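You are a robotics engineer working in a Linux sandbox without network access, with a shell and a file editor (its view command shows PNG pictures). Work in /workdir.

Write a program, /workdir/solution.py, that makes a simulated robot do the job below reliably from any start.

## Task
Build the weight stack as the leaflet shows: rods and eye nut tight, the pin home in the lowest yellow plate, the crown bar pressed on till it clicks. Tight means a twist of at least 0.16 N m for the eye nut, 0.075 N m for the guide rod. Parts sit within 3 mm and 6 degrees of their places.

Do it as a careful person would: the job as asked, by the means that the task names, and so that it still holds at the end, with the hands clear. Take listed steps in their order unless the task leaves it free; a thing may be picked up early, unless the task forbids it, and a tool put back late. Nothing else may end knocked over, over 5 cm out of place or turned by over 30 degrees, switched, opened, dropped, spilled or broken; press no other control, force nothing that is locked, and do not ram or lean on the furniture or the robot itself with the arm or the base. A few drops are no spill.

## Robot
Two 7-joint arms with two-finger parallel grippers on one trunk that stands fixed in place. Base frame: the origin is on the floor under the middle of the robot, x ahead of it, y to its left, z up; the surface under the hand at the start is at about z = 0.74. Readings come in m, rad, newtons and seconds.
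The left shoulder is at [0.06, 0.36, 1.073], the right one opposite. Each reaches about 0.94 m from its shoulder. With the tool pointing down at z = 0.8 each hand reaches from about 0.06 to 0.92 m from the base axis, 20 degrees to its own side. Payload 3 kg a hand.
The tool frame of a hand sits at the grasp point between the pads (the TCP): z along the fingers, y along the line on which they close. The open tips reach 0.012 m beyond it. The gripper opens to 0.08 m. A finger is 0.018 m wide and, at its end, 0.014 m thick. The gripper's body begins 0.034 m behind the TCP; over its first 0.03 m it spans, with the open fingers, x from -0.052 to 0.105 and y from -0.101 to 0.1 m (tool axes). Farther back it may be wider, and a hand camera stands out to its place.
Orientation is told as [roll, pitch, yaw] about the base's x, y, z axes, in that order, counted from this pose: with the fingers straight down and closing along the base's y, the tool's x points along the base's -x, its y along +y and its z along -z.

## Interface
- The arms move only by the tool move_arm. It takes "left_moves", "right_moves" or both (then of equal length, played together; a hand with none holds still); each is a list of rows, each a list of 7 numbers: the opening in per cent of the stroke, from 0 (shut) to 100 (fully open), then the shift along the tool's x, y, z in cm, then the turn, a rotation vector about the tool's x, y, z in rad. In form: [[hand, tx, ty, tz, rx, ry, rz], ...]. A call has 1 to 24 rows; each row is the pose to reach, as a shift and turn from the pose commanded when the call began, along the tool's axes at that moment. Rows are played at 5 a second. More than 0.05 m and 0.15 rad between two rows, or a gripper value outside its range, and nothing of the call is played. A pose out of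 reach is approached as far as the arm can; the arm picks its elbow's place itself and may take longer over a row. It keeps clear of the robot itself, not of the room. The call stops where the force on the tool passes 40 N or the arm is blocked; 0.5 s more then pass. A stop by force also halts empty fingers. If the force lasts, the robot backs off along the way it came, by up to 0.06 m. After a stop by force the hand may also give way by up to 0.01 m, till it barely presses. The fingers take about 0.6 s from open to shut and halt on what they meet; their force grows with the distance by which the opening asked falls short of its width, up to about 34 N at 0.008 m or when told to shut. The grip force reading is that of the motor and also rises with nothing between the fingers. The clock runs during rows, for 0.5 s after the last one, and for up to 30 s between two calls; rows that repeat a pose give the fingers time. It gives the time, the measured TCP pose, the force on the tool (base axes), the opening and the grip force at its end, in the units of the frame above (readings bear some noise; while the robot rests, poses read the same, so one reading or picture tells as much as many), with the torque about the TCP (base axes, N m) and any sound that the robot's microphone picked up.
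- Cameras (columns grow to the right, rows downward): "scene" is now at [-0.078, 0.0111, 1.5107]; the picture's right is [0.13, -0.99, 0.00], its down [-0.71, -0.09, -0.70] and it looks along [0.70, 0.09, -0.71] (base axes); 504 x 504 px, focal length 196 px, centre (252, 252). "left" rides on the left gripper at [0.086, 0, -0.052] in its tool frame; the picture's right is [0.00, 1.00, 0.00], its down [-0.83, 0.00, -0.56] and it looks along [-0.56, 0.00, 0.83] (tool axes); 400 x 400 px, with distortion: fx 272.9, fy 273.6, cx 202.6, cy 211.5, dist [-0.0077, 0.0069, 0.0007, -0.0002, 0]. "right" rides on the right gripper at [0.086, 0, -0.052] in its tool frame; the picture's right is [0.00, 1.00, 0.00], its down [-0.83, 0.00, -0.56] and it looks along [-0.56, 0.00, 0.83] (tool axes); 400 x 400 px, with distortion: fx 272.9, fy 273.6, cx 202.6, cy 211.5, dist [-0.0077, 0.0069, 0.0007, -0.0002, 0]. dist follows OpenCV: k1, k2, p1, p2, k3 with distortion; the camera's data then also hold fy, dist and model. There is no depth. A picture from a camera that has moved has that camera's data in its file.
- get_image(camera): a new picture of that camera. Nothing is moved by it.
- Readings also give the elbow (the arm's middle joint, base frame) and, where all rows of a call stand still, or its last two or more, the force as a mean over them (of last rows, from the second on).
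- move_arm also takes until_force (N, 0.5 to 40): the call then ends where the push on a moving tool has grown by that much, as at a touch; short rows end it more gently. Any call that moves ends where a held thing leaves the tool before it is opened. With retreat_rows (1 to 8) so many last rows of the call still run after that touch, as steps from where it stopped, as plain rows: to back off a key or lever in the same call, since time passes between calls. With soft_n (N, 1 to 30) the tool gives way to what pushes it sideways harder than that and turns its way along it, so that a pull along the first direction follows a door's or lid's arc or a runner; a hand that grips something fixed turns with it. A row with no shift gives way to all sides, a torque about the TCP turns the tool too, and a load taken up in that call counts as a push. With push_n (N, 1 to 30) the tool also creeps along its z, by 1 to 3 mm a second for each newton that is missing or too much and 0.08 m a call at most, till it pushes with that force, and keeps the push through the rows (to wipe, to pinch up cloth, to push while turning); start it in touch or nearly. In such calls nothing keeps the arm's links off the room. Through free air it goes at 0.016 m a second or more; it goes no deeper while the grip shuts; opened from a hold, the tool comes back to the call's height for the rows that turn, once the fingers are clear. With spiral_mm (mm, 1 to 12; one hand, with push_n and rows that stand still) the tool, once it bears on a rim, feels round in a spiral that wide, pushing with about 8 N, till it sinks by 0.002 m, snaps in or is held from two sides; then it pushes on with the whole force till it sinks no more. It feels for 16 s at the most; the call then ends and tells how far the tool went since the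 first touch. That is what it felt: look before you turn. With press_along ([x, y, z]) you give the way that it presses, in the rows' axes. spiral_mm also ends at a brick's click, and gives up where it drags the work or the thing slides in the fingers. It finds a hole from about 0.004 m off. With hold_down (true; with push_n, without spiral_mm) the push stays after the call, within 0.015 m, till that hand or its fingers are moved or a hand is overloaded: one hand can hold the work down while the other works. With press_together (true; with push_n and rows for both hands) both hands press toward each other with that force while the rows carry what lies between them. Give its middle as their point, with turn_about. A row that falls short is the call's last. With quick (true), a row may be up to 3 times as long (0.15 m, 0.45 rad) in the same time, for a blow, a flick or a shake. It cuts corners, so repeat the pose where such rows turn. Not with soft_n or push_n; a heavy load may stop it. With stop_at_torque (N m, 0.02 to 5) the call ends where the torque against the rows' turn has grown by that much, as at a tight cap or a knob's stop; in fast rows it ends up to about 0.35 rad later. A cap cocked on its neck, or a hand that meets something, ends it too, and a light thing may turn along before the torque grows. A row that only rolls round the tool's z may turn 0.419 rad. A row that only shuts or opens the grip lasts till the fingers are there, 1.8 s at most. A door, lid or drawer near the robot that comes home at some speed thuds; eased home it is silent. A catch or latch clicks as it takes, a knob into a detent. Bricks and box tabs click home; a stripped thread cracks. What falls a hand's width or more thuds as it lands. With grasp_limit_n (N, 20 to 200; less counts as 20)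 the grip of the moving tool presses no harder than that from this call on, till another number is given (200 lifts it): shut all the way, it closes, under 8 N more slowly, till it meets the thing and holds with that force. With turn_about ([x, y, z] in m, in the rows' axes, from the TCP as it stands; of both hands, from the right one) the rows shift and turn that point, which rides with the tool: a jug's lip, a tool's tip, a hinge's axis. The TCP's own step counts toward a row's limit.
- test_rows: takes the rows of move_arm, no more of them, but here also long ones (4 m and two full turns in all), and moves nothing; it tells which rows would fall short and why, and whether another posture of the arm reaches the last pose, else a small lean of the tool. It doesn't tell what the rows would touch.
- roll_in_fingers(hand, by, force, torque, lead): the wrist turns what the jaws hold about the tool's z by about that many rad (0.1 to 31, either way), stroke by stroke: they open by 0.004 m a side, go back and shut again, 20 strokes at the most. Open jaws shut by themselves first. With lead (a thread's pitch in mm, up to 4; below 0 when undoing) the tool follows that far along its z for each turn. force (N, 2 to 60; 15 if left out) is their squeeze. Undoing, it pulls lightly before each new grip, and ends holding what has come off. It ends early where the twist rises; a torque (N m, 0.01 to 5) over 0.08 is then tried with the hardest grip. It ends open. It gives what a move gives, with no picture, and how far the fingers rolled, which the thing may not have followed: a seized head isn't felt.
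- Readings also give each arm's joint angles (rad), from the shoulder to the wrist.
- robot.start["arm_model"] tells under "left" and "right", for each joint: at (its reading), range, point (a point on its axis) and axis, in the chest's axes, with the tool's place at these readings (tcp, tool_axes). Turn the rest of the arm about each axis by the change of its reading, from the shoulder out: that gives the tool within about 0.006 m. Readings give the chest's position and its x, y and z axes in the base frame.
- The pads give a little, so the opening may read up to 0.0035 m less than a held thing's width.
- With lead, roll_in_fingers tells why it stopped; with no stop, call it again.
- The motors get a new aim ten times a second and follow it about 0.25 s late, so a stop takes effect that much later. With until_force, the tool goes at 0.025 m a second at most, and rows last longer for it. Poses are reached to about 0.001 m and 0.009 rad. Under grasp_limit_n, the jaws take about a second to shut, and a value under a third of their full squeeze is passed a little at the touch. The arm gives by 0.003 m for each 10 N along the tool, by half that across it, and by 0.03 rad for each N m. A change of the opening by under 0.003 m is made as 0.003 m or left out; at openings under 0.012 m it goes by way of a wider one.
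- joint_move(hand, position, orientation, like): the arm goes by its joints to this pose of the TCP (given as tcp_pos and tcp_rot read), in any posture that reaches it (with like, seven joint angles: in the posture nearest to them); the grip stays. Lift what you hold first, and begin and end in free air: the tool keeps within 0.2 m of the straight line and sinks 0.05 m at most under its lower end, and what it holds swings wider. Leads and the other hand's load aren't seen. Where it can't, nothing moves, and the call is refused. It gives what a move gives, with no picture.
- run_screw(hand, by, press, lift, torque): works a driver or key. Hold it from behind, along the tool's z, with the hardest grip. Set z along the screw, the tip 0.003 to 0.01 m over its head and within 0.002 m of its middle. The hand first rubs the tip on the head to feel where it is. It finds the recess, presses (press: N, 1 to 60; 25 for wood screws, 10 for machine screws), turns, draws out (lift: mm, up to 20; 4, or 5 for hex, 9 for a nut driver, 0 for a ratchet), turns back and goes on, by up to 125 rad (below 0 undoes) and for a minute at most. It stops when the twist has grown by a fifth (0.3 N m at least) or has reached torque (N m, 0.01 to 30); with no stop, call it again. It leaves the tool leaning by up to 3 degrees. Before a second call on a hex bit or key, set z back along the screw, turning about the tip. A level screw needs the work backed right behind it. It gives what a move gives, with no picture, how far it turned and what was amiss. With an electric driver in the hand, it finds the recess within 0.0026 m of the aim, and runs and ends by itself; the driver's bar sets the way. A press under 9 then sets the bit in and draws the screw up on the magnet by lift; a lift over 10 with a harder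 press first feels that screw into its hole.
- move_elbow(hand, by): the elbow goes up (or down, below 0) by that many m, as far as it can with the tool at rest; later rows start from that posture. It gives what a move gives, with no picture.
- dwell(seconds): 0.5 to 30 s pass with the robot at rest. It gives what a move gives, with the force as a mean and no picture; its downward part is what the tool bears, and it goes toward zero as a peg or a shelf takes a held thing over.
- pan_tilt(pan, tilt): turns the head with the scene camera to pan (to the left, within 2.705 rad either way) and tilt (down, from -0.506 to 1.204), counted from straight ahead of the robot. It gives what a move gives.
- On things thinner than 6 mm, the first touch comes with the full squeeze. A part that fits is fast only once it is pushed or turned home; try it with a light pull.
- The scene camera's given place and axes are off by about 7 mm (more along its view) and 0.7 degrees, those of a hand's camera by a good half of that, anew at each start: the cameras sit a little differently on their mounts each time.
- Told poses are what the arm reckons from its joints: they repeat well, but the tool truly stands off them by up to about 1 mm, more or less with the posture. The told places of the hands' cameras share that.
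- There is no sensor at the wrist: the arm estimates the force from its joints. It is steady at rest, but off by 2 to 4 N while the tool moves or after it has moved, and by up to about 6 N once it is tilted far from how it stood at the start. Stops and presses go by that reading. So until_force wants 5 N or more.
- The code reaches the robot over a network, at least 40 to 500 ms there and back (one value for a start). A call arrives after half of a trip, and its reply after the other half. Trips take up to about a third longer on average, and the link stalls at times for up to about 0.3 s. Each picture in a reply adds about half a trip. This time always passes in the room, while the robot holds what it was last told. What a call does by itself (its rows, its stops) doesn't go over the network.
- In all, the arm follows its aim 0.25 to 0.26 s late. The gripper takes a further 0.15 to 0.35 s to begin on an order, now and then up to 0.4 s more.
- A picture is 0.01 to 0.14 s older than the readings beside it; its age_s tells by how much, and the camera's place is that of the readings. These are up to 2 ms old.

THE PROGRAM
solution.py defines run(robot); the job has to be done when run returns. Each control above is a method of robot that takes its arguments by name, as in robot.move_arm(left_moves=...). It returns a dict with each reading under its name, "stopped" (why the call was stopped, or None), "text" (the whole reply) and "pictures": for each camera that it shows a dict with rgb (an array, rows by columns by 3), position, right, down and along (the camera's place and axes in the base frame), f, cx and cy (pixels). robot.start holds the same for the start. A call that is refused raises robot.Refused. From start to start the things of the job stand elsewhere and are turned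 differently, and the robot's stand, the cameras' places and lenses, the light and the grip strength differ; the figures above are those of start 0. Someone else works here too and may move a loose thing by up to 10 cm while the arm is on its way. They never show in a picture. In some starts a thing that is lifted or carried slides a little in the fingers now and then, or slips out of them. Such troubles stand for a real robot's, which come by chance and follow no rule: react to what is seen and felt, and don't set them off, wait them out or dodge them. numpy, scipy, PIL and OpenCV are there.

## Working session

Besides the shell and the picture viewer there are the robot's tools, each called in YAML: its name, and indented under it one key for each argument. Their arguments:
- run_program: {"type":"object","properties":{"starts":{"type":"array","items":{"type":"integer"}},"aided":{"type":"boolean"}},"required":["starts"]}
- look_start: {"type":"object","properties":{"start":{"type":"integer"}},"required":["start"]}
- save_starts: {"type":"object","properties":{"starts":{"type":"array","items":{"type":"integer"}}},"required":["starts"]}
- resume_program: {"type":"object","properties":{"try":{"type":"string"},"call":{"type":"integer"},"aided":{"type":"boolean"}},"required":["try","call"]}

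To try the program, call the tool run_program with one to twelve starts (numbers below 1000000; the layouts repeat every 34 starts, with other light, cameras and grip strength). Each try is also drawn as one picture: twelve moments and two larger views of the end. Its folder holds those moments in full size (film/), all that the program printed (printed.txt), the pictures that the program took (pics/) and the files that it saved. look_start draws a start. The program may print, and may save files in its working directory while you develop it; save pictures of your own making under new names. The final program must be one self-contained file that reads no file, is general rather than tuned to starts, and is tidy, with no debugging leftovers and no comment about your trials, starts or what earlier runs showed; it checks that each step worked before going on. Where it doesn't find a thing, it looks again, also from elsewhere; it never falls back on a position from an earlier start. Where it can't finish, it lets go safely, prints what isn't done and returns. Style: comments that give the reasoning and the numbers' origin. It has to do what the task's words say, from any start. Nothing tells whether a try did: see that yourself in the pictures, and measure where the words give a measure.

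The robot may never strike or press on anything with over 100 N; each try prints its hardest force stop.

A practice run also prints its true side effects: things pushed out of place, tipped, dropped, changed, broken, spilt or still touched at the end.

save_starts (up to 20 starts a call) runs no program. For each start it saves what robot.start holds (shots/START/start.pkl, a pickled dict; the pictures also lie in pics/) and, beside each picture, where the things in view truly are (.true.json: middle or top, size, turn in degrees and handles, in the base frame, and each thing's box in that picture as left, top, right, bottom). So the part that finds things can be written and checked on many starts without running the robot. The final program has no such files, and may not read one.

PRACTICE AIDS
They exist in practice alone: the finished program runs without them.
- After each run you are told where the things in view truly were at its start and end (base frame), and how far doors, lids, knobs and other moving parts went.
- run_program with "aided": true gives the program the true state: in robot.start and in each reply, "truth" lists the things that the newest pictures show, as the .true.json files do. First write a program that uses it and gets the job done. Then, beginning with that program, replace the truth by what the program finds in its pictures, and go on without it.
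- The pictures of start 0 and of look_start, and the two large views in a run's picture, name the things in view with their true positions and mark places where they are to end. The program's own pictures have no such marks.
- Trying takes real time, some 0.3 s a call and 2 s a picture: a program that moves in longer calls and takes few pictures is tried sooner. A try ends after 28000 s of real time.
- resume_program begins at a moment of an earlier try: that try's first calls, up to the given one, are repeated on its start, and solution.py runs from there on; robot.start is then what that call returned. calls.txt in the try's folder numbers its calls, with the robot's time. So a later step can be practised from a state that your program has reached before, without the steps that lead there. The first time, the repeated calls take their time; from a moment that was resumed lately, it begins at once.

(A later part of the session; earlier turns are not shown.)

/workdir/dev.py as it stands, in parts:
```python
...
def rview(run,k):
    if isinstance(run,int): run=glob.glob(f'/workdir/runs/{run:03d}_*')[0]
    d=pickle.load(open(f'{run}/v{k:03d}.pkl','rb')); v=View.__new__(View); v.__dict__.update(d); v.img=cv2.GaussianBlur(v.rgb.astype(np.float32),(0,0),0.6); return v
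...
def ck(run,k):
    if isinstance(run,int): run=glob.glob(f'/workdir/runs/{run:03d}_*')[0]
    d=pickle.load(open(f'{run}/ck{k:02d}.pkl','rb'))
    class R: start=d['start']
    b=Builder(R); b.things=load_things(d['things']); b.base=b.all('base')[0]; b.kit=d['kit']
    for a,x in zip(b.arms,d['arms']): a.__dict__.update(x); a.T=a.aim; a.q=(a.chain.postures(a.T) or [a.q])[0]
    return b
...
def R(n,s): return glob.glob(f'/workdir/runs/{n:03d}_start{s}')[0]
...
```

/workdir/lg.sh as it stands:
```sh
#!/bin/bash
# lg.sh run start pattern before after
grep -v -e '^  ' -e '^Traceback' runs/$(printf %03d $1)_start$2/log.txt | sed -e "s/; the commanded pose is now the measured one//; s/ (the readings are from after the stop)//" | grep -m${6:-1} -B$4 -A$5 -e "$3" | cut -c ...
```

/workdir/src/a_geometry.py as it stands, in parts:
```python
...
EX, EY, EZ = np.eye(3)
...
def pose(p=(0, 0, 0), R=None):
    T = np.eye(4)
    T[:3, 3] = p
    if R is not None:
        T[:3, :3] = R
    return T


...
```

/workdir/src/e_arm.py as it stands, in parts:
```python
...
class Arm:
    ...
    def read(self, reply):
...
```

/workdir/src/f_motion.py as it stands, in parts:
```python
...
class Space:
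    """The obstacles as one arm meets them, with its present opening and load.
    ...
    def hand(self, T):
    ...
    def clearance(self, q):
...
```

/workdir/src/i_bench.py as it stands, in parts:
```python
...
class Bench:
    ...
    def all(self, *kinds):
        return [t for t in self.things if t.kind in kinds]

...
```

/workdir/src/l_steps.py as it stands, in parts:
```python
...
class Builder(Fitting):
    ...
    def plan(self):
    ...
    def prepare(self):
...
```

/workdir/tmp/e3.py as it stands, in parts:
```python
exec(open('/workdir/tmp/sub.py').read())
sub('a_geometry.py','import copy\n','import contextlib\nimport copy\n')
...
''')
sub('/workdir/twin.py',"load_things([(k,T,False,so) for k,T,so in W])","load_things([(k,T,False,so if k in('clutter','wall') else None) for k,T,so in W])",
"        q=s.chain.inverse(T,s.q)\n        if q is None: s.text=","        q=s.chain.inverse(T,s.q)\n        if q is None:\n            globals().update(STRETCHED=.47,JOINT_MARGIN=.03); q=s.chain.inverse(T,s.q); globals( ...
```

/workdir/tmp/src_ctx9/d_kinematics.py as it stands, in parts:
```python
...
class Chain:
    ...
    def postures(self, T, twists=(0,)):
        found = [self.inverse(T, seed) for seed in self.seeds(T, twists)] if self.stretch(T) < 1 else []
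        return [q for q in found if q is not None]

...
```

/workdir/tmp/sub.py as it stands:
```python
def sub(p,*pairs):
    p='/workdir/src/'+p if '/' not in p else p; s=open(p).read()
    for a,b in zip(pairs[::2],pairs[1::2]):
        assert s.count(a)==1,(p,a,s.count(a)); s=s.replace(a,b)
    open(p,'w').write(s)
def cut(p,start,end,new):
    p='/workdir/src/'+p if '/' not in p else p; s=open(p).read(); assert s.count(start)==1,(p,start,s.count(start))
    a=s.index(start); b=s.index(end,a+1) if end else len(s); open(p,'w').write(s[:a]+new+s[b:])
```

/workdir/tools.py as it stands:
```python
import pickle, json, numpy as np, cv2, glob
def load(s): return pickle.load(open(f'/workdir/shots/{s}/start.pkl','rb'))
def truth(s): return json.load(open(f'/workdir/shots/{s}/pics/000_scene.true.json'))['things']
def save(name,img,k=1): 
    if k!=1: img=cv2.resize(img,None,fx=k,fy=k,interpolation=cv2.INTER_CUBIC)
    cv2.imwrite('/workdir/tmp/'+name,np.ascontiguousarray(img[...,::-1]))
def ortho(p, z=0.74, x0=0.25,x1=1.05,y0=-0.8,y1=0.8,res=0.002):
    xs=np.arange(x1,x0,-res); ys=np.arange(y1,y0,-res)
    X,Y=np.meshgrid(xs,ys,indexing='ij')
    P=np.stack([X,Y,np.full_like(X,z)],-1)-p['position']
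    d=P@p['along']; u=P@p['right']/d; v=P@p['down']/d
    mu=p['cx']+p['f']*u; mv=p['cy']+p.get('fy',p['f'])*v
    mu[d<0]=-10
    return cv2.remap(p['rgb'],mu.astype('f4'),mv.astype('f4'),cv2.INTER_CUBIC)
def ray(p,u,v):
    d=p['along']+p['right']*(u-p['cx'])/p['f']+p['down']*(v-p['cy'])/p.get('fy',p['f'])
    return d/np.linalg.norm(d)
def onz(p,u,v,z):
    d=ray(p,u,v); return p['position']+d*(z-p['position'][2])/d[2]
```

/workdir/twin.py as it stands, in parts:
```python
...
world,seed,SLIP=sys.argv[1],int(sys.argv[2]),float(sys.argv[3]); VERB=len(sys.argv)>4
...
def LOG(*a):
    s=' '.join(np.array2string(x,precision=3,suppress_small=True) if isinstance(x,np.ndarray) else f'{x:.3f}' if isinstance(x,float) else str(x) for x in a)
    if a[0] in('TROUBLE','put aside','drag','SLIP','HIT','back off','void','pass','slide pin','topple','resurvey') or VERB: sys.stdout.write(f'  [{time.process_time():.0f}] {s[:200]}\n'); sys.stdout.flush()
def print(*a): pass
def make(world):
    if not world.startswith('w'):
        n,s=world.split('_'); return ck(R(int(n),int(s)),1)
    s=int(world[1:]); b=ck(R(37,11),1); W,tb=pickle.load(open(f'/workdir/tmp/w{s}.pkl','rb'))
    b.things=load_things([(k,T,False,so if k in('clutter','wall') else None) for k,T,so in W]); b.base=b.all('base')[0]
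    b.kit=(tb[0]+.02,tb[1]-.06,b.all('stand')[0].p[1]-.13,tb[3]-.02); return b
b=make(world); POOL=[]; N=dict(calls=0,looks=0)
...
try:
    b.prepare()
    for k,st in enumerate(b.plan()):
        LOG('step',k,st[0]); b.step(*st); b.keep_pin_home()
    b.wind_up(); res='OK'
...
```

```bash
cd /workdir; for s in 29 32; do echo == $s; ./lg.sh 39 $s "TROUBLE" 3 1 10; done; echo == 33;  ./lg.sh 39 33 "TROUBLE" 4 3 10; echo == 24; ./lg.sh 39 24 "TROUBLE" 4 3 2
```

```text
== 29
[148 252s v41] confirm crown 0.971 [-0.325 -0.025  0.   ]
[148 252s v41]    last 0.9783 138
[154 261s v41]    !! move_arm stopped in row 3 (right hand): the held thing left the tool
[154 261s v41] TROUBLE right arm: stopped in row 3 (right hand): the held thing left the tool
[165 280s v44] found crown 0.8484 [ 0.757 -0.146  0.746] [0. 0. 1.]
--
[316 814s v67] anchor 0.8048 251 [-0.352  0.459 -0.745] [ 0.0019  0.0005 -0.0078] [0.083 0.093 0.371]
[316 814s v67] regard buffer 0.86 46 [ 0.256  0.552 -1.182] [-0.0026 -0.002  -0.0019] [0.233  0.0953 0.144 ] [0.0087 0.0093 0.0094] 0.86
[317 816s v67]    !! move_arm left hand out of reach, approached as far as the arm can: row 2 (row 2: the arm is stretched; short by 0.015 m and 0.0 rad)
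[317 816s v67] TROUBLE buffer left arm: a pose was out of reach
[321 825s v67] put aside buffer [0.662 0.226 0.747] 3.142 0.001055 True
--
[380 944s v79]    !! move_arm stopped in row 2 (right hand): the held thing left the tool
[380 944s v79] jaws stopped right 0.0251 19.9 [-0.3 -0.6 -0.2]
[382 946s v79] bad hold buffer right 0.0277 0.2 [ 0.676 -0.228  0.754]
[382 946s v79] TROUBLE buffer the right hand does not hold the buffer as it should
[394 971s v82] found buffer 0.9925 [ 0.676 -0.228  0.747] [0. 0. 1.]
--
[679 1544s v124] confirm yellow 1 [0.1461 0.0329 0.    ]
[679 1544s v124]    last 1 137
[685 1553s v124]    !! move_arm stopped in row 4 (left hand): the held thing left the tool
[685 1553s v124] TROUBLE yellow left arm: stopped in row 4 (left hand): the held thing left the tool
[689 1559s v124] swing home left [ 0.2909 -0.0263 -0.2569 -0.0004 -0.1899  0.0171  0.1758]
--
[979 2090s v170]    !! move_arm the left tool went since the first touch: [0.0064, 0.003, 0.0004]
[980 2091s v170]    !! move_arm stopped in row 3 (left hand): touch
[987 2100s v170] bad hold pin left 0 17.4 [ 0.551 -0.042  0.828]
[987 2100s v170] TROUBLE pin the left hand does not hold the pin as it should
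[992 2110s v170] swing home left [ 0.854 -0.26  -0.714 -0.034 -0.593  0.197  0.549]
--
[1027 2165s v177] confirm nut 0.6266908 [1.8 2.  1.3]
[1027 2165s v177]    last 0.6875 80
[1035 2178s v177]    !! move_arm heard: thud | stopped in row 12 (right hand): the held thing left the tool
[1035 2178s v177] TROUBLE nut right arm: stopped in row 12 (right hand): the held thing left the tool
[1045 2192s v180] found nut 0.61663735 [ 0.43  -0.32   0.752] [ 0.     0.97  -0.242]
--
[1058 2218s v185] confirm nut 0.6392964 [-0.115  0.317  0.227]
[1058 2218s v185]    last 0.6 80
[1066 2230s v185]    !! move_arm stopped in row 4 (right hand): the held thing left the tool
[1066 2230s v185] TROUBLE nut right arm: stopped in row 4 (right hand): the held thing left the tool
[1076 2244s v188] found nut 0.7188022 [ 0.487 -0.312  0.752] [ 0.     0.97  -0.242]
--
[1235 2470s v197] poke nut 0.0034 1.571 0.4 0.4 [-0.3 -0.2 -2. ]
[1241 2477s v197]    !! move_arm stopped in row 3 (left hand): touch
[1241 2477s v197] poke nut 0.0034 4.712 0.1 0.1 [-0.6 -0.7 -3.9]
[1241 2477s v197] TROUBLE nut the nut does not find its thread
[1247 2490s v197]    !! move_arm stopped in row 10 (left hand): touch
== 32
[153 286s v43] confirm nut 0.5874481 [ 1.353  0.275 -0.693]
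[153 286s v43]    last 0.4557 79
[162 311s v43]    !! move_arm heard: thud | stopped in row 15 (right hand): the held thing left the tool
[162 311s v43] TROUBLE right arm: stopped in row 15 (right hand): the held thing left the tool
[172 330s v46] found nut 0.6931991 [0.63  0.    0.752] [-0.     0.97  -0.242]
[180 350s v49] confirm nut 0.5525525 [-0.2058  0.2475 -0.2101]
[180 350s v49]    last 0.5625 80
[186 366s v49]    !! move_arm stopped in row 9 (right hand): the held thing left the tool
[186 366s v49] TROUBLE right arm: stopped in row 9 (right hand): the held thing left the tool
[196 384s v52] found nut 0.6228124 [ 0.519 -0.057  0.752] [ 0.     0.97  -0.242]
--
[262 640s v60] --- step 1 rod
[268 650s v62] fixture rod 0.8981 0.875 [-0.032  0.108  0.774] [ 0.0012 -0.0018 -0.0091]
[275 661s v62]    !! move_arm stopped in row 4 (left hand): the held thing left the tool
[275 661s v62] TROUBLE rod left arm: stopped in row 4 (left hand): the held thing left the tool
[284 675s v64] still stands rod 0.8958
--
[384 1013s v80] confirm buffer 0.9452 [-0.342  0.414  0.   ]
[384 1013s v80]    last 0.9774 68
[392 1029s v80]    !! move_arm heard: thud, thud | stopped in row 22 (left hand): the held thing left the tool
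[392 1029s v80] TROUBLE buffer left arm: stopped in row 22 (left hand): the held thing left the tool
[404 1054s v83] found buffer 0.9624 [0.714 0.247 0.747] [0. 0. 1.]
--
[1101 2446s v169] confirm buffer 0.6097 [0.2571 0.1972 0.    ]
[1101 2446s v169]    last 0.9097 68
[1112 2467s v170] regard buffer 0.8463 47 [ 1.039  0.433 -0.562] [ 0.0022 -0.0138  0.0015] [0.2502 0.1065 0.1531] [0.0087 0.0096 0.0094] 0.8463
[1112 2467s v170] TROUBLE buffer the buffer has swung too far in the hand
[1118 2489s v170]    !! move_arm stopped in row 10 (right hand): touch
== 33
[1089 2558s v161]    last 0.8306 68
[1095 2569s v161]    !! move_arm stops so far: 1, the hardest at 41 N | stopped in row 2 (right hand): the held thing left the tool
[1095 2569s v161] jaws stopped right 0.025 21.2 [ 0.9  0.7 -0.1]
[1097 2572s v161] bad hold buffer right 0.0282 0.1 [ 0.72  -0.16   0.757]
[1097 2572s v161] TROUBLE buffer the right hand does not hold the buffer as it should
[1109 2599s v164] found buffer 0.9737 [ 0.719 -0.16   0.747] [0. 0. 1.]
[1114 2614s v166] follow base 0.9141 [0.2555 0.1598 0.    ] 0.001822 2
[1117 2621s v167] confirm buffer 0.7194 [-0.456  0.152  0.   ]
== 24
[335 961s v68]    last 0.9097 68
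[339 969s v68]    !! move_arm stopped in row 2 (left hand): the held thing left the tool
[339 969s v68] jaws stopped left 0.0246 19.2 [-0.7 -0.7  1.3]
[341 972s v68] bad hold buffer left 0.0275 0.6 [0.487 0.001 0.755]
[341 972s v68] TROUBLE buffer the left hand does not hold the buffer as it should
[346 981s v68] put aside buffer [0.488 0.001 0.747] 0 -0.0001006 True
[354 1001s v70] follow base 0.8584 [ 0.635 -0.078  0.   ] 0.001091 2
[357 1008s v71] confirm buffer 0.9226 [0.359 0.027 0.   ]
[357 1008s v71]    last 0.9435 68
[363 1018s v71]    !! move_arm stopped in row 2 (right hand): the held thing left the tool
[363 1018s v71] jaws stopped right 0.0249 20.1 [ 1.5 -1.3  0.6]
[365 1021s v71] bad hold buffer right 0.0275 0 [0.488 0.002 0.754]
[365 1021s v71] TROUBLE buffer the right hand does not hold the buffer as it should
[376 1044s v74] found buffer 0.9737 [0.489 0.003 0.747] [0. 0. 1.]
[381 1058s v76] follow base 0.8761 [ 0.307 -0.044  0.   ] 0.0009968 2
[384 1064s v77] confirm buffer 0.8871 [-0.8   -0.768  0.   ]
```

```bash
cd /workdir; for d in runs/039_* runs/038_*; do if grep -q "locate pin" $d/log.txt; then echo "$d: $(grep 'pin push' $d/log.txt | sed 's/.*pin push//' | tr '\n' ' ')"; echo "     $(grep 'locate pin' $d/log.txt | sed 's/.*locate pin \([0-9.]*\) [0-9]* \[ *\([-0-9.]*\) .*/\2/' | tr '\n' ' ')"; fi; done; ls runs/039_start32; cat src/b_parts.py | sed -n 60,220p
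```

```text
runs/039_start1:  [-2.8 -0.6  0.8] [-1.8  0.8  2.2]  [-2.4 -0.4  0.4] [-0.1  0.9  2.4]  [-0.325 -0.738  0.235] [-1.4  2.5  3.1] 
     0.92 0.97 -0.666 -0.693 0.128 0.26 
runs/039_start11:  [3.2 0.2 0.5] [-2.4  0.7 -2.1]  [3.4 0.4 0.5] [-2.9  0.5 -2.5] 
     -0.183 -0.099 -1.083 -0.874 
runs/039_start12:  [ 0.096  0.549 -0.407] [-1.  -2.2 -0.5]  [ 0.382  0.185 -0.436] [ 0.1 -2.1  0.7] 
     0.52 0.563 -0.217 -0.273 0.2 -0.438 
runs/039_start14:  [ 0.869 -0.03   0.404] [-1.8 -1.5  0.1]  [ 1.154 -0.301  0.265] [-2.3 -0.9  0.3] 
     -0.082 -0.08 -0.825 -1.228 -0.1 -1.484 
runs/039_start17:  [-1.243  0.081  0.639] [-3.2 -1.4  2.1]  [-0.478 -0.112  0.622] [-1.7 -1.2  1.6] 
     -0.168 -0.108 -0.713 -0.353 -0.339 -0.848 
runs/039_start29:  [ 0.398  0.171 -0.279] [ 1.  -1.3  0.9]  [ 0.79   0.439 -0.391] [-2.4 -2.2  3.6] 
     -0.904 -0.2838 -0.269 -0.196 -0.026 -0.09 -0.303 
runs/039_start3:  [ 1.123 -0.244 -0.1  ] [-3.4 -0.5 -2.3]  [ 1.307 -0.288 -0.037] [-3.1 -1.7 -3. ] 
     -0.532 -0.562 -0.794 -0.635 -0.551 -0.491 
runs/039_start32:  [5.4 0.4 0.2] [-6.3 -1.7  1.1]  [5.5 0.4 0.2] [-6.  -1.8  1. ] 
     -1.5 -1.5 -2. -2.2 -1.9 -2.1 -1.9 -2.9 -1.9 
runs/039_start33:  [2.8 0.8 0.2] [-0.8 -0.2 -3.5]  [3.8 1.  0.8] [ 0.1 -0.1 -2.1] 
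     0.149 0.2109 -0.283 -0.476 -0.448 -0.364 
runs/039_start5:  [ 0.252  0.305 -0.154] [-2.   2.3 -1.7]  [ 0.425  0.476 -0.134] [-2.8  2.9 -1.8] 
     0.307 0.336 0.559 -0.026 0.645 -0.0539 
runs/039_start9:  [-0.853 -0.02   0.305] [-3.4  1.5 -1. ]  [-0.561 -0.388  0.29 ] [-3.6  1.3 -1.9] 
     -0.149 -0.138 
runs/038_start0:  [ 0.498 -0.281  0.454] [-0.7 -0.1 -1.9]  [ 0.859 -0.51   0.468] [-0.8  0.2 -1.4] 
     0.255 0.24 -0.647 -0.127 -0.109 -0.606 
runs/038_start10:  [-1.478 -0.759  0.505] [-2.5 -3.7 -0.5]  [-0.503 -0.984  0.717] [-2.4 -3.9 -0.5] 
     0.476 0.464 -0.504 -0.601 -0.578 -0.463 
runs/038_start2:  [-3.1  0.3  0.4] [-0.9  1.1  2.5]  [-2.3  0.5  0.5] [0.5 1.7 2.5]  [-2.1  0.6  0.3] [0.1 0.8 2.9] 
     0.389 0.381 
runs/038_start21:  [-1.395  0.195  0.041] [-1.9  1.6 -2.6]  [-1.195  0.195  0.041] [-3.3  2.  -2.9] 
     0.345 0.362 -0.602 -0.664 -0.204 0.259 
runs/038_start22:  [-0.774  0.358  0.61 ] [ 1.6  1.5 -1.4]  [-0.374  0.458  0.61 ] [ 0.7  1.7 -1.6] 
     -1.8 -1.5 -1.181 -0.8 -1.104 -1.228 
runs/038_start4:  [-0.179 -0.373 -0.178] [-1.9  0.9 -1.6]  [ 0.121   0.1272 -0.1779] [-1.7  0.7 -2.2] 
     -0.504 -0.494 -1.158 -2.4 -0.815 -1.025 -0.928 
runs/038_start7:  [ 2.9 -1.2  0.3] [-0.6  1.1 -1.4]  [ 4.2 -1.6  0.9] [-1.1 -0.5 -0.1] 
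     0.231 0.224 -0.103 -0.069 -0.002 -0.471 
runs/038_start8:  [-0.648 -0.729  0.07 ] [ 1.1  0.3 -2.7]  [ 0.029 -1.021  0.329] [ 2.   0.7 -2.5] 
     -0.024 0.002 
calls.txt
ck01.pkl
ck02.pkl
ck03.pkl
ck04.pkl
ck05.pkl
ck06.pkl
ck07.pkl
ck08.pkl
ck09.pkl
ck10.pkl
ck11.pkl
ck12.pkl
ck13.pkl
ck14.pkl
ck15.pkl
ck16.pkl
ck17.pkl
ck18.pkl
ck19.pkl
ck20.pkl
ck21.pkl
ck22.pkl
film
film.png
log.txt
pics
printed.txt
solution.py
v000.pkl
v001.pkl
v002.pkl
v003.pkl
v004.pkl
v005.pkl
v006.pkl
v007.pkl
v008.pkl
v009.pkl
v010.pkl
v011.pkl
v012.pkl
v013.pkl
v014.pkl
v015.pkl
v016.pkl
v017.pkl
v018.pkl
v019.pkl
v020.pkl
v021.pkl
v022.pkl
v023.pkl
v024.pkl
v025.pkl
v026.pkl
v027.pkl
v028.pkl
v029.pkl
v030.pkl
v031.pkl
v032.pkl
v033.pkl
v034.pkl
v035.pkl
v036.pkl
v037.pkl
v038.pkl
v039.pkl
v040.pkl
v041.pkl
v042.pkl
v043.pkl
v044.pkl
v045.pkl
v046.pkl
v047.pkl
v048.pkl
v049.pkl
v050.pkl
v051.pkl
v052.pkl
v053.pkl
v054.pkl
v055.pkl
v056.pkl
v057.pkl
v058.pkl
v059.pkl
v060.pkl
v061.pkl
v062.pkl
v063.pkl
v064.pkl
v065.pkl
v066.pkl
v067.pkl
v068.pkl
v069.pkl
v070.pkl
v071.pkl
v072.pkl
v073.pkl
v074.pkl
v075.pkl
v076.pkl
v077.pkl
v078.pkl
v079.pkl
v080.pkl
v081.pkl
v082.pkl
v083.pkl
v084.pkl
v085.pkl
v086.pkl
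v087.pkl
v088.pkl
v089.pkl
v090.pkl
v091.pkl
v092.pkl
v093.pkl
v094.pkl
v095.pkl
v096.pkl
v097.pkl
v098.pkl
v099.pkl
v100.pkl
v101.pkl
v102.pkl
v103.pkl
v104.pkl
v105.pkl
v106.pkl
v107.pkl
v108.pkl
v109.pkl
v110.pkl
v111.pkl
v112.pkl
v113.pkl
v114.pkl
v115.pkl
v116.pkl
v117.pkl
v118.pkl
v119.pkl
v120.pkl
v121.pkl
v122.pkl
v123.pkl
v124.pkl
v125.pkl
v126.pkl
v127.pkl
v128.pkl
v129.pkl
v130.pkl
v131.pkl
v132.pkl
v133.pkl
v134.pkl
v135.pkl
v136.pkl
v137.pkl
v138.pkl
v139.pkl
v140.pkl
v141.pkl
v142.pkl
v143.pkl
v144.pkl
v145.pkl
v146.pkl
v147.pkl
v148.pkl
v149.pkl
v150.pkl
v151.pkl
v152.pkl
v153.pkl
v154.pkl
v155.pkl
v156.pkl
v157.pkl
v158.pkl
v159.pkl
v160.pkl
v161.pkl
v162.pkl
v163.pkl
v164.pkl
v165.pkl
v166.pkl
v167.pkl
v168.pkl
v169.pkl
v170.pkl
v171.pkl
v172.pkl
v173.pkl
v174.pkl
v175.pkl
v176.pkl
v177.pkl
v178.pkl
v179.pkl
v180.pkl
v181.pkl
v182.pkl
v183.pkl
v184.pkl
v185.pkl
v186.pkl
v187.pkl
v188.pkl
v189.pkl
v190.pkl
v191.pkl
v192.pkl
v193.pkl
v194.pkl
v195.pkl
v196.pkl
v197.pkl
v198.pkl
v199.pkl
v200.pkl
v201.pkl
def box_edges(size, eye, step, weight=1.0):
    """Edges of the faces turned to the eye; a face seen nearly edge-on gives no clean second edge."""
    half = np.array(size) / 2
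    out = []
    for k in range(3):
        i, j = (k + 1) % 3, (k + 2) % 3
        for si, sj in itertools.product((-1, 1), repeat=2):
            a = np.zeros(3)
            a[i], a[j] = si * half[i], sj * half[j]
            sight = unit(eye - a)
            facing = np.array([si * sight[i], sj * sight[j]])
            if facing.max() > 0.1 and size[k] > 1.5 * step:
                e = np.eye(3)[k] * (half[k] - 1.5 * MM)
                out.append(line(a - e, a + e, int(size[k] / step), weight))
    return out


def outline(radius, z0, z1, eye, n, weight=1.0):
    """The two straight outline edges of a cylinder about z."""
    far = max(np.hypot(eye[0], eye[1]), radius * 1.01)
    mid, half = np.arctan2(eye[1], eye[0]), np.arccos(radius / far)
    sides = [radius * np.array([np.cos(a), np.sin(a), 0]) for a in (mid - half, mid + half)]
    return [line(s + z0 * EZ, s + z1 * EZ, n, weight) for s in sides]


def rim(radius, z, eye, n, side, weight=1.0):
    """The arc of a cylinder's end rim (side +1: its upper end) that lies on the outline."""
    c = circle(z * EZ, radius, n, weight=weight)
    wall_seen = (c[:, :2] * (eye[:2] - c[:, :2])).sum(-1) > 0
    end_seen = side * (eye[2] - z) > 0
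    return c[wall_seen != end_seen]


class Bar:
    """A flat bar with holes through it, x along its length; the origin is its middle."""

    def __init__(self, size, holes, cross_hole=None, step=5 * MM):
        self.size, self.holes, self.cross_hole, self.step = np.array(size), holes, cross_hole, step
        self.solids = [box(size)]

    def edges(self, eye):
        out = box_edges(self.size, eye, self.step)
        top = np.sign(eye[2]) * self.size[2] / 2
        if abs(eye[2]) - abs(top) > 0.2 * norm(eye):
            out += [circle((x, 0, top), r, 20) for x, r in self.holes]
        side = np.sign(eye[1]) * self.size[1] / 2
        if self.cross_hole and abs(eye[1]) - abs(side) > 0.4 * norm(eye):
            out.append(circle((0, side, 0), self.cross_hole, 12, EX, EZ))
        return np.vstack(out) if out else np.zeros((0, 7))


class Base(Bar):
    """The foot plate: x along the line of the rods, the yellow FRONT stripe on its -y side."""

    def edges(self, eye):
        y, z = STRIPE - self.size[1] / 2, self.size[2] / 2
        return np.vstack([super().edges(eye), line((-0.095, y, z), (0.095, y, z), 20)])


class Turned:
    """A part turned about its z, from (radius, z0, z1) steps, each end chamfered or not."""

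    def __init__(self, steps, rims, faces=(), step=3 * MM):
        self.steps, self.rims, self.faces, self.step = steps, rims, faces, step
        self.solids = [cylinder(*s) for s in steps]

    def edges(self, eye):
        out = []
        for radius, z0, z1 in self.steps:
            n = int(np.clip((z1 - z0) / self.step, 3, 30))
            out += outline(radius, z0 + 1.5 * MM, z1 - 1.5 * MM, eye, n)
        out += [rim(r, z, eye, n, side) for r, z, side, n in self.rims]
        out += [circle(z * EZ, r, n, weight=w) for r, z, side, n, w in self.faces
                if side * (eye[2] - z) > 0.2 * norm(eye - z * EZ)]
        return np.vstack(out)


PITCH = 45 * MM  # from the stack's middle to each guide rod
STRIPE = 5 * MM
BASE = Base((0.200, 0.110, 0.018), [(-PITCH, 4.2 * MM), (PITCH, 4.2 * MM)], step=8 * MM)
PLATE = Bar((0.130, 0.036, 0.012), [(-PITCH, 6.4 * MM), (0, 6.4 * MM), (PITCH, 6.4 * MM)], 3 * MM)
CROWN = Bar((0.140, 0.032, 0.012), [(-PITCH, 4.45 * MM), (0, 4.9 * MM), (PITCH, 4.45 * MM)])
# The rod's origin is its top: spigot, shaft, threaded stud.
ROD_LENGTH = 0.243
ROD = Turned([(4 * MM, -0.012, 0), (6 * MM, -0.232, -0.012), (4 * MM, -ROD_LENGTH, -0.232)],
             [(3.3 * MM, 0, 1, 16), (5.4 * MM, -0.0122, 1, 20), (5.8 * MM, -0.232, -1, 20), (2.9 * MM, -ROD_LENGTH, -1, 12)],
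             step=2.5 * MM)
ROD_TOP = Turned([(4 * MM, -0.012, 0), (6 * MM, -0.06, -0.012)], ROD.rims[:2], step=2 * MM)
BUFFER = Turned([(0.015, -0.007, 0.007)], [(0.0145, 0.0062, 1, 40), (0.0145, -0.0062, -1, 40)],
                [(6.4 * MM, 0.0066, 1, 20, 0.7), (6.4 * MM, -0.0066, -1, 20, 0.7)])


class Group:
    """Several of the shapes above, each at its place in one part's frame."""

    def __init__(self, *members):
        self.members = members
        self.solids = [s.moved(T) for shape, T in members for s in shape.solids]

    def edges(self, eye):
        out = []
        for shape, T in self.members:
            e = shape.edges(apply(inv(T), eye))
            out.append(np.hstack([apply(T, e[:, :3]), e[:, 3:6] @ T[:3, :3].T, e[:, 6:]]))
        return np.vstack(out)


class Ring:
    """A ring of round wire in its frame's x-z plane."""

    def __init__(self, radius, wire):
        self.radius, self.wire = radius, wire
        self.solids = []

    def edges(self, eye):
        c = circle(np.zeros(3), self.radius, 32, EX, EZ)
        c = c[c[:, 2] > -0.7 * self.radius]  # the foot of the ring runs into the collar
        aside = self.wire * unit(np.cross(c[:, 3:6], eye - c[:, :3]))
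        return np.vstack([np.hstack([c[:, :3] + s * aside, c[:, 3:]]) for s in (-1, 1)])


HERE = np.eye(4)
# The head plate's origin is the middle of its plate; the stud stands on it, the stem hangs from it.
HEAD = Group((Bar((0.130, 0.036, 0.014), [(-PITCH, 6.4 * MM), (PITCH, 6.4 * MM)]), HERE),
             (Turned([(4 * MM, 0.007, 0.019)], [(3.3 * MM, 0.019, 1, 12)]), HERE),
             (Turned([(6 * MM, -0.131, -0.007)], []), HERE))
# The two fixtures stand with their origins on the table.
STAND = Group((Turned([(0.0115, 0.02, 0.129)], []), HERE))
STAND.solids += [box((0.044, 0.044, 0.014), (0, 0, 0.007)), box((0.084, 0.024, 0.008), (0, 0, 0.004))]
HOLDER = Group((Bar((0.100, 0.036, 0.060), [(-0.030, 7 * MM), (0.030, 7 * MM)]), shift(z=0.03)))
HOLDER.solids.append(box((0.140, 0.024, 0.008), (0, 0, 0.004)))
RACKED = [shift(x=x, z=0.255) for x in (-0.030, 0.030)]  # where the rods stand in their holder
PERCHED = shift(z=0.136)  # where the head plate rests in its stand
# Tipped by 64.5 degrees it stands on one end and the tip of its stem, and a hand can let go of it.
TRIPOD = shift(z=0.0617) @ turn(y=np.radians(64.5))
FULL_STAND = Group((STAND, HERE), (HEAD, PERCHED))
FULL_HOLDER = Group((HOLDER, HERE), *[(ROD, T) for T in RACKED])
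# The pin's frame is as it lies, like the bars': z up, x from the middle of its knob to its tip.
PIN_TIP = 0.051
PIN = Group((Turned([(0.0105, -0.011, 0.011), (2.4 * MM, 0.011, PIN_TIP)],
                    [(0.0102, 0.011, 1, 24), (0.0102, -0.011, -1, 24)]), turn(y=np.pi / 2)))
# The nut's origin is the middle of its collar, z toward the ring, y square to the ring's plane.
COLLAR, RING_AT = 0.007, 0.023
NUT = Group((Turned([(0.010, -COLLAR, COLLAR)], [(9.7 * MM, -COLLAR, -1, 24)], [(4 * MM, -COLLAR, -1, 12, 1.0)]), HERE),
            (Ring(0.013, 3 * MM), shift(z=RING_AT)))
# The polished ring is full of false edges; the collar alone tells better how the nut hangs.
NUT_COLLAR = Turned([(0.0102, -COLLAR, COLLAR)], [(9.9 * MM, -COLLAR, -1, 32)], [(9.9 * MM, COLLAR, 1, 32, 1.0)], 1.5 * MM)
NUT.bulk = NUT.solids + [box((0.032, 0.006, 0.032), (0, 0, RING_AT))]
# It stands on its collar, or lies on collar and ring, tipped by 104 degrees.
NUT_RESTS = [shift(z=COLLAR), shift(z=0.0114) @ turn(x=np.radians(104))]

# Where the leaflet puts each part, in the base plate's frame.
ROD_PLACES = [shift(x, 0, 0.241) for x in (PITCH, -PITCH)]
LOW_BUFFERS = [shift(x, 0, 0.016) for x in (PITCH, -PITCH)]
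COLOURS = ["red"] * 4 + ["yellow"] * 3 + ["green"] * 3
PLATE_PLACES = [shift(z=0.029 + 0.012 * k) for k in range(10)]
HEAD_PLACE = shift(z=0.150)
PIN_PLACE = PLATE_PLACES[COLOURS.index("yellow")] @ shift(y=-0.029) @ turn(z=np.pi / 2)
NUT_PLACE = shift(z=0.157 + COLLAR)
HIGH_BUFFERS = [shift(x, 0, 0.164) for x in (PITCH, -PITCH)]
CROWN_PLACE = shift(z=0.235)
```

```bash
cd /workdir; cat dev.py; sed -n 1,140p src/d_kinematics.py
```

```text
import glob,pickle,json,sys,time
for _f in sorted(glob.glob('/workdir/src/*.py')): exec(compile(open(_f).read(),_f,'exec'))
from tools import load,truth,save
np.set_printoptions(precision=4,suppress=True,linewidth=170)
def draw(view,items,k=3,crop=None,solids=()):
    im=cv2.resize(view.rgb,None,fx=k,fy=k,interpolation=cv2.INTER_CUBIC); al=[]
    for part,T in items:
        e=visible_edges(part,T,view,solids)
        if not len(e): continue
        uv=view.project(apply(T,e[:,:3])); al.append(uv)
        for u in (uv+.5)*k-.5: cv2.circle(im,(int(u[0]*16),int(u[1]*16)),16,(255,0,255),-1,cv2.LINE_AA,4)
    if crop and al:
        uv=np.vstack(al); c=(uv.min(0)+uv.max(0))/2*k; h=max(np.ptp(uv,axis=0).max()*k/2+12*k,20*k)
        M=np.array([[crop/2/h,0,crop/2-c[0]*crop/2/h],[0,crop/2/h,crop/2-c[1]*crop/2/h]])
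        im=cv2.warpAffine(im,M,(crop,crop),flags=cv2.INTER_LINEAR)
    elif crop: im=cv2.resize(im,(crop,crop))
    return np.ascontiguousarray(im[::-1,::-1])
def grid(ims,cols):
    ims=list(ims)
    while len(ims)%cols: ims.append(ims[0]*0)
    return np.vstack([np.hstack(ims[i:i+cols]) for i in range(0,len(ims),cols)])
def metric(view,o,u,v,hu,hv,px=480):
    """picture of the plane through o spanned by u (right), v (up), with 5 mm ticks"""
    res=2*max(hu,hv)/px
    a=np.arange(px)*res-max(hu,hv); U,V=np.meshgrid(a,-a)
    uv=view.project(np.array(o)+U[...,None]*u+V[...,None]*v).astype('f4')
    im=cv2.remap(view.rgb,uv[...,0],uv[...,1],cv2.INTER_CUBIC)
    for i in range(-20,21):
        for j in range(-20,21):
            cv2.circle(im,(int(px/2+i*.005/res),int(px/2+j*.005/res)),2 if i%2==0 and j%2==0 else 1,(0,255,255) if i and j else (255,0,255),-1)
    return im
def axial(view,o,z,h,px=480):
    z=unit(z); u=unit(np.cross(z,view.eye-np.array(o))); return metric(view,o,u,z,h,h,px)
def rview(run,k):
    if isinstance(run,int): run=glob.glob(f'/workdir/runs/{run:03d}_*')[0]
    d=pickle.load(open(f'{run}/v{k:03d}.pkl','rb')); v=View.__new__(View); v.__dict__.update(d); v.img=cv2.GaussianBlur(v.rgb.astype(np.float32),(0,0),0.6); return v
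def survey(s):
    d=pickle.load(open(sorted(glob.glob(f'/workdir/runs/*_start{s}/survey.pkl'))[-1],'rb')); V=[]
    for tag,side,p,o in d['views']:
        p=dict(p); p['rgb']=cv2.imdecode(p['rgb'],1); v=View(p,o,np.zeros(3),np.eye(4)); v.tag,v.side=tag,side; V.append(v)
    return V,d['truth'],d['start']
def calibrated(s):
    V,tr,st=survey(s); cal=pickle.load(open('/workdir/tmp/cal.pkl','rb'))[s]
    for side in('left','right'):
        w=wood_tint([v for v in V[:16] if v.side==side])
        for v in V:
            if v.side==side: v.wood=w; v.cam=v.told@cal[side][0]
    return V,tr,st,cal
def tr_of(tr,k): return [x for x in tr if {'pin':'selector','nut':'eye nut','head':'head pl'}.get(k,k+' stack' if k in('red','yellow','green') else k) in x['name']]
SURVEYS=(0,3,5,9,12,13,17,22,24,30,31,32)
_d=open('/workdir/dbg.py').read()
exec(_d[_d.index('PARTS=dict'):_d.index('def checkpoint')])
def LOG(*a): print(*a)
def ck(run,k):
    if isinstance(run,int): run=glob.glob(f'/workdir/runs/{run:03d}_*')[0]
    d=pickle.load(open(f'{run}/ck{k:02d}.pkl','rb'))
    class R: start=d['start']
    b=Builder(R); b.things=load_things(d['things']); b.base=b.all('base')[0]; b.kit=d['kit']
    for a,x in zip(b.arms,d['arms']): a.__dict__.update(x); a.T=a.aim; a.q=(a.chain.postures(a.T) or [a.q])[0]
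    return b
def held_of(v): return Thing(v.kind,PARTS[v.kind],v.T@v.held)
def dry(b):
    """arms that only pretend to move"""
    for a in b.arms:
        def play(poses,a=a,**o):
            for T in poses:
                q=a.chain.inverse(T,a.q)
                if q is None: raise Trouble('IK')
                a.q=q
            a.T=a.aim=poses[-1]; a.opening=a.grip if not a.thing else a.opening; return True
        a.play=play; a.look=lambda a=a: a.T@MOUNT
    return b
def R(n,s): return glob.glob(f'/workdir/runs/{n:03d}_start{s}')[0]
def overview_views(run,first=0):
    b=ck(run,1); V=[rview(run,k) for k in range(first,first+16)]
    for v in V:
        a=b.left if v.side=='left' else b.right; v.wood=a.wood
        if first==0: v.cam=pose(a.bias)@v.told@a.fix
    return b,V
# ----------------------------------------------------------------------------------------------
# A model of each arm, to foresee reach, joint limits and where the links will be
# ----------------------------------------------------------------------------------------------
def cross(a, b):
    return np.array([a[1] * b[2] - a[2] * b[1], a[2] * b[0] - a[0] * b[2], a[0] * b[1] - a[1] * b[0]])


class Chain:
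    def __init__(self, start, side):
        model = start["arm_model"][side]
        chest = pose(start["chest position"], np.array(start["chest axes"]).T)
        self.q0 = np.array(model["at"])
        self.low, self.high = np.array(model["range"]).T
        self.points = apply(chest, model["point"])
        self.axes = unit(np.array(model["axis"]) @ chest[:3, :3].T)
        axes = Rotation.from_matrix(np.array(model["tool_axes"]).T).as_matrix()
        self.tool = chest @ pose(model["tcp"], axes)
        self.sign = 1 if side == "left" else -1

    def forward(self, q):
        """The tool's pose, and a point on each joint's axis with that axis."""
        R, t = np.eye(3), np.zeros(3)
        points, axes = np.empty((7, 3)), np.empty((7, 3))
        for i in range(7):
            points[i], axes[i] = R @ self.points[i] + t, R @ self.axes[i]
            R = R @ rot(self.axes[i] * (q[i] - self.q0[i]))
            t = points[i] - R @ self.points[i]
        return pose(t, R) @ self.tool, points, axes

    def inverse(self, T, seed, rounds=25):
        """The joint angles near `seed` that reach T, elbow up as the robot keeps it, or None."""
        q = np.array(seed, float)
        low, high = self.low + JOINT_MARGIN, self.high - JOINT_MARGIN
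        low[3], low[5] = STRETCHED, min(WRIST_BENT, q[5])
        for _ in range(rounds):
            now, points, axes = self.forward(q)
            error = np.concatenate([T[:3, 3] - now[:3, 3], 0.3 * rotvec(T[:3, :3] @ now[:3, :3].T)])
            lever = now[:3, 3] - points
            J = np.vstack([np.cross(axes, lever).T, 0.3 * axes.T])
            # A seventh, weak equation keeps the elbow in the upright plane through shoulder and wrist.
            aside = unit(cross(EZ, points[4] - points[1]))
            swing = np.zeros(7)
            swing[:3] = np.cross(axes[:3], points[3] - points[:3]) @ aside
            J = np.vstack([J, 0.03 * swing])
            off = (points[3] - points[1]) @ aside
            if norm(error) < 0.5 * MM and abs(off) < 0.02:
                break
            step = np.linalg.solve(J.T @ J + 2e-5 * np.eye(7), J.T @ np.append(error, -0.03 * off))
            q = np.clip(q + step * min(1, 0.5 / max(np.abs(step).max(), 1e-9)), low, high)
        return q if norm(error) < 1.0 * MM else None

    def stretch(self, T):
        """How far out the wrist is at T, as a share of the most that the arm can do."""
        return norm(T[:3, 3] - 0.207 * T[:3, 2] - self.points[1]) / 0.805

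    def seeds(self, T, twists):
        """Rough postures for T, one for each twist of the forearm."""
        to = T[:3, 3] - 0.207 * T[:3, 2] - self.points[1]
        for twist in twists:
            far = np.hypot(to[0], to[1])
            q = np.array([-self.sign * np.arctan2(to[1], to[0]), 2.4 * (far - 0.48), 0,
                          np.clip(2.3 - 2.8 * (far - 0.48), 1.0, 2.8), twist, 0.9, 0])
            now, _, axes = self.forward(q)
            x = T[:3, 0] - now[:3, 2] * (now[:3, 2] @ T[:3, 0])
            roll = np.arctan2(cross(now[:3, 0], x) @ axes[6], now[:3, 0] @ x)
            middle = (self.low[6] + self.high[6]) / 2
            q[6] = np.clip(middle + wrap(roll - middle), self.low[6] + 0.2, self.high[6] - 0.2)
            yield q

    def postures(self, T, twists=(0,)):
        found = [self.inverse(T, seed) for seed in self.seeds(T, twists)] if self.stretch(T) < 1 else []
        return [q for q in found if q is not None]

    def capsules(self, q):
        """The links as rows (end, end, radius, wanted clearance), and the tool's pose."""
        T, points, axes = self.forward(q)
        shoulder, elbow, wrist = points[1], points[3], points[4]
        back = axes[4] * np.sign(axes[4] @ (elbow - wrist))
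        inner = -self.sign * axes[5]  # the forearm's side plate stands out toward the other arm
        p, z = T[:3, 3], T[:3, 2]
        rows = [(shoulder, elbow, 0.075, 0.03),
                (elbow, wrist + 0.25 * back, 0.07, 0.03),
                (wrist + 0.30 * back, wrist + 0.13 * back, 0.06, 0.02),
                (wrist + 0.2 * back + 0.035 * inner, wrist + 0.08 * inner, 0.052, 0.018),
                (wrist, p - 0.207 * z, 0.055, 0.012),
                (p - 0.245 * z, p - 0.135 * z, 0.047, 0.008),
                (apply(T, (0.03, 0, -0.085)), apply(T, (0.08, 0, -0.06)), 0.008, 0.006)]
        return np.array([[*a, *b, r, c] for a, b, r, c in rows]), T


JOINT_MARGIN = 0.08
STRETCHED = 0.56  # the elbow's angle below which the robot lets rows fall short (0.46), with a margin
WRIST_BENT = 0.15  # with the wrist straighter than this, the robot may pass over to another posture


@functools.lru_cache(16)
def hand_boxes(opening):
    """The gripper as rows (middle, half size, wanted clearance) in the tool's frame."""
    rows = [(0, 0, -0.092, 0.029, 0.103, 0.058, 0.006),  # body
            (-0.040, 0, -0.061, 0.012, 0.018, 0.018, 0.005),  # the small box on its back
            (0.086, 0, -0.0525, 0.019, 0.016, 0.0185, 0.006)]  # camera
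    for s in (-1, 1):
        rows += [(0, s * (opening / 2 + 0.007), 0.0015, 0.009, 0.007, 0.0105, 0.002),
                 (0, s * (opening / 2 + 0.016), -0.0215, 0.0105, 0.011, 0.0125, 0.002)]
    return np.array(rows)


CORNERS = np.array(list(itertools.product((-1, 1), repeat=3)))


def segment_gaps(points, a, b):
    d, along = points - a, b - a
    t = np.clip((d * along).sum(-1) / (along * along).sum(-1), 0, 1)
    return np.linalg.norm(d - t[..., None] * along, axis=-1)


def box_gaps(points, boxes):
    d = np.abs(points[:, None] - boxes[:, :3]) - boxes[:, 3:6]
    return np.linalg.norm(np.maximum(d, 0), axis=-1) + np.minimum(d.max(-1), 0)


def cloud(solids, step=0.006):
    """Rows (point, radius) that stand for the solids' surfaces."""
    out = [np.zeros((0, 4))]
    for solid in solids:
        half, radius = solid.half, 0.0
        if solid.round and half[2] > half[0]:
            radius, n = half[0], int(2 * half[2] / step) + 2
            points = np.linspace(-1, 1, n)[:, None] * (half[2] - 0.7 * radius) * EZ
        else:
            axes = [np.linspace(-h, h, int(np.ceil(2 * h / step)) + 1) for h in half]
            points = np.stack(np.meshgrid(*axes), -1).reshape(-1, 3)
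            points = points[(np.abs(points) > half - 1e-6).any(1)]
            if solid.round:
                points[:, :2] *= np.minimum(1, half[0] / np.hypot(points[:, 0], points[:, 1]).clip(1e-9))[:, None]
        out.append(np.column_stack([apply(solid.T, points), np.full(len(points), radius)]))
    return np.vstack(out)
```

```bash
cd /workdir; python3 - <<'E'
exec(open('tmp/sub.py').read())
sub('/workdir/twin.py',"""        n,s=world.split('_'); return ck(R(int(n),int(s)),1)""","""        n,s,*k=map(int,world.split('_')); global K0; K0=(k or [1])[0]-2; return ck(R(n,s),K0+2)""",
"def make(world):","K0=-1\ndef make(world):",
"""    b.prepare()
    for k,st in enumerate(b.plan()):
        LOG(""","""    if K0<0: b.prepare()
    for k,st in enumerate(b.plan()):
        if k<K0: continue
        LOG(""")
E
timeout 200 python3 twin.py 39_24_9 0 0 | head -20; timeout 100 python3 twin.py 39_11_20 0 0 | head -20
```

```text
== 39_24_9 seed 0 missing []
  [10] put aside buffer [ 0.563 -0.199  0.747] 0.000 0.000 True
  [14] void red 0.000 False
  [21] put aside head [ 0.688 -0.149  0.802] 3.142 0.000 True
  [22] put aside red [ 0.488 -0.299  0.746] 1.571 0.000 True
  [25] put aside yellow [ 0.563 -0.299  0.746] 2.356 0.000 True
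  [28] put aside green [ 0.663 -0.249  0.746] 0.785 0.000 True
  [30] drag green left [0.906 0.451 0.746] [0.831 0.556 0.746] 0.000 [ 0.357  0.248 -0.9  ]
  [33] slide pin 0.012
  [33] slide pin 0.000
  [34] pass left nut
RESULT 39_24_9 seed 0: OK cpu 37 {'calls': 442, 'looks': 89, 'rows': 3547, 'rolled': 3.101592653589793}
== 39_11_20 seed 0 missing []
  [1] drag buffer right [ 0.908 -0.315  0.747] [ 0.878 -0.3    0.747] 0.000 [ 0.392 -0.188 -0.9  ]
RESULT 39_11_20 seed 0: OK cpu 3 {'calls': 48, 'looks': 16, 'rows': 393}
```

```bash
cd /workdir; cat > tmp/p24.py <<'E'
exec(open('/workdir/dev.py').read())
b=ck(R(39,24),9); a=b.right; v=rview(R(39,24),105); H=v.T; print(H.round(3))
head=b.all('head')[0]; print(head.T.round(3))
sp=Space(a,[t for t in b.things if t.kind in('head','stand')],0.08)
for d in ((0,0,0),(-.03,.045,0),(-.015,.045,0),(-.03,.03,0)):
    print(d,[round(sp.hand(pose(np.array(d)+z*EZ)@H),4) for z in (-.04,-.02,0,.02,.05,.1,.15,.2)])
    q=a.chain.postures(pose(d)@H); print(q and sp.clearance(q[0]))
print(rview(R(39,24),106).T.round(3))
E
python3 tmp/p24.py; sed -n 590,600p runs/039_start24/calls.txt
```

```text
[[-0.37  -0.837  0.404  0.914]
 [-0.929  0.333 -0.161 -0.22 ]
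 [ 0.    -0.435 -0.9    0.826]
 [ 0.     0.     0.     1.   ]]
[[-0.001 -1.     0.     0.796]
 [ 1.    -0.001  0.    -0.294]
 [ 0.     0.     1.     0.876]
 [ 0.     0.     0.     1.   ]]
(0, 0, 0) [0.001, 0.001, 0.001, 0.001, 0.001, 0.001, 0.001, 0.001]
0.001
(-0.03, 0.045, 0) [0.001, -0.0057, -0.0115, -0.0068, 0.001, 0.001, 0.001, 0.001]
-0.011399066629970348
(-0.015, 0.045, 0) [0.001, 0.001, -0.0011, 0.001, 0.001, 0.001, 0.001, 0.001]
-0.0011263738665798027
(-0.03, 0.03, 0) [0.001, -0.0054, -0.0108, -0.0057, 0.001, 0.001, 0.001, 0.001]
-0.011084667294777853
[[-0.941 -0.164  0.297  0.736]
 [-0.16   0.986  0.039 -0.251]
 [-0.299 -0.01  -0.954  0.921]
 [ 0.     0.     0.     1.   ]]
590 1535.3 s move_arm
591 1536.7 s move_arm
592 1538.1 s move_arm
593 1540.7 s move_arm
594 1542.6 s move_arm
595 1546.7 s move_arm
596 1548.1 s move_arm
597 1553.7 s move_arm
598 1554.0 s get_image
599 1557.4 s move_arm
600 1557.7 s get_image
```

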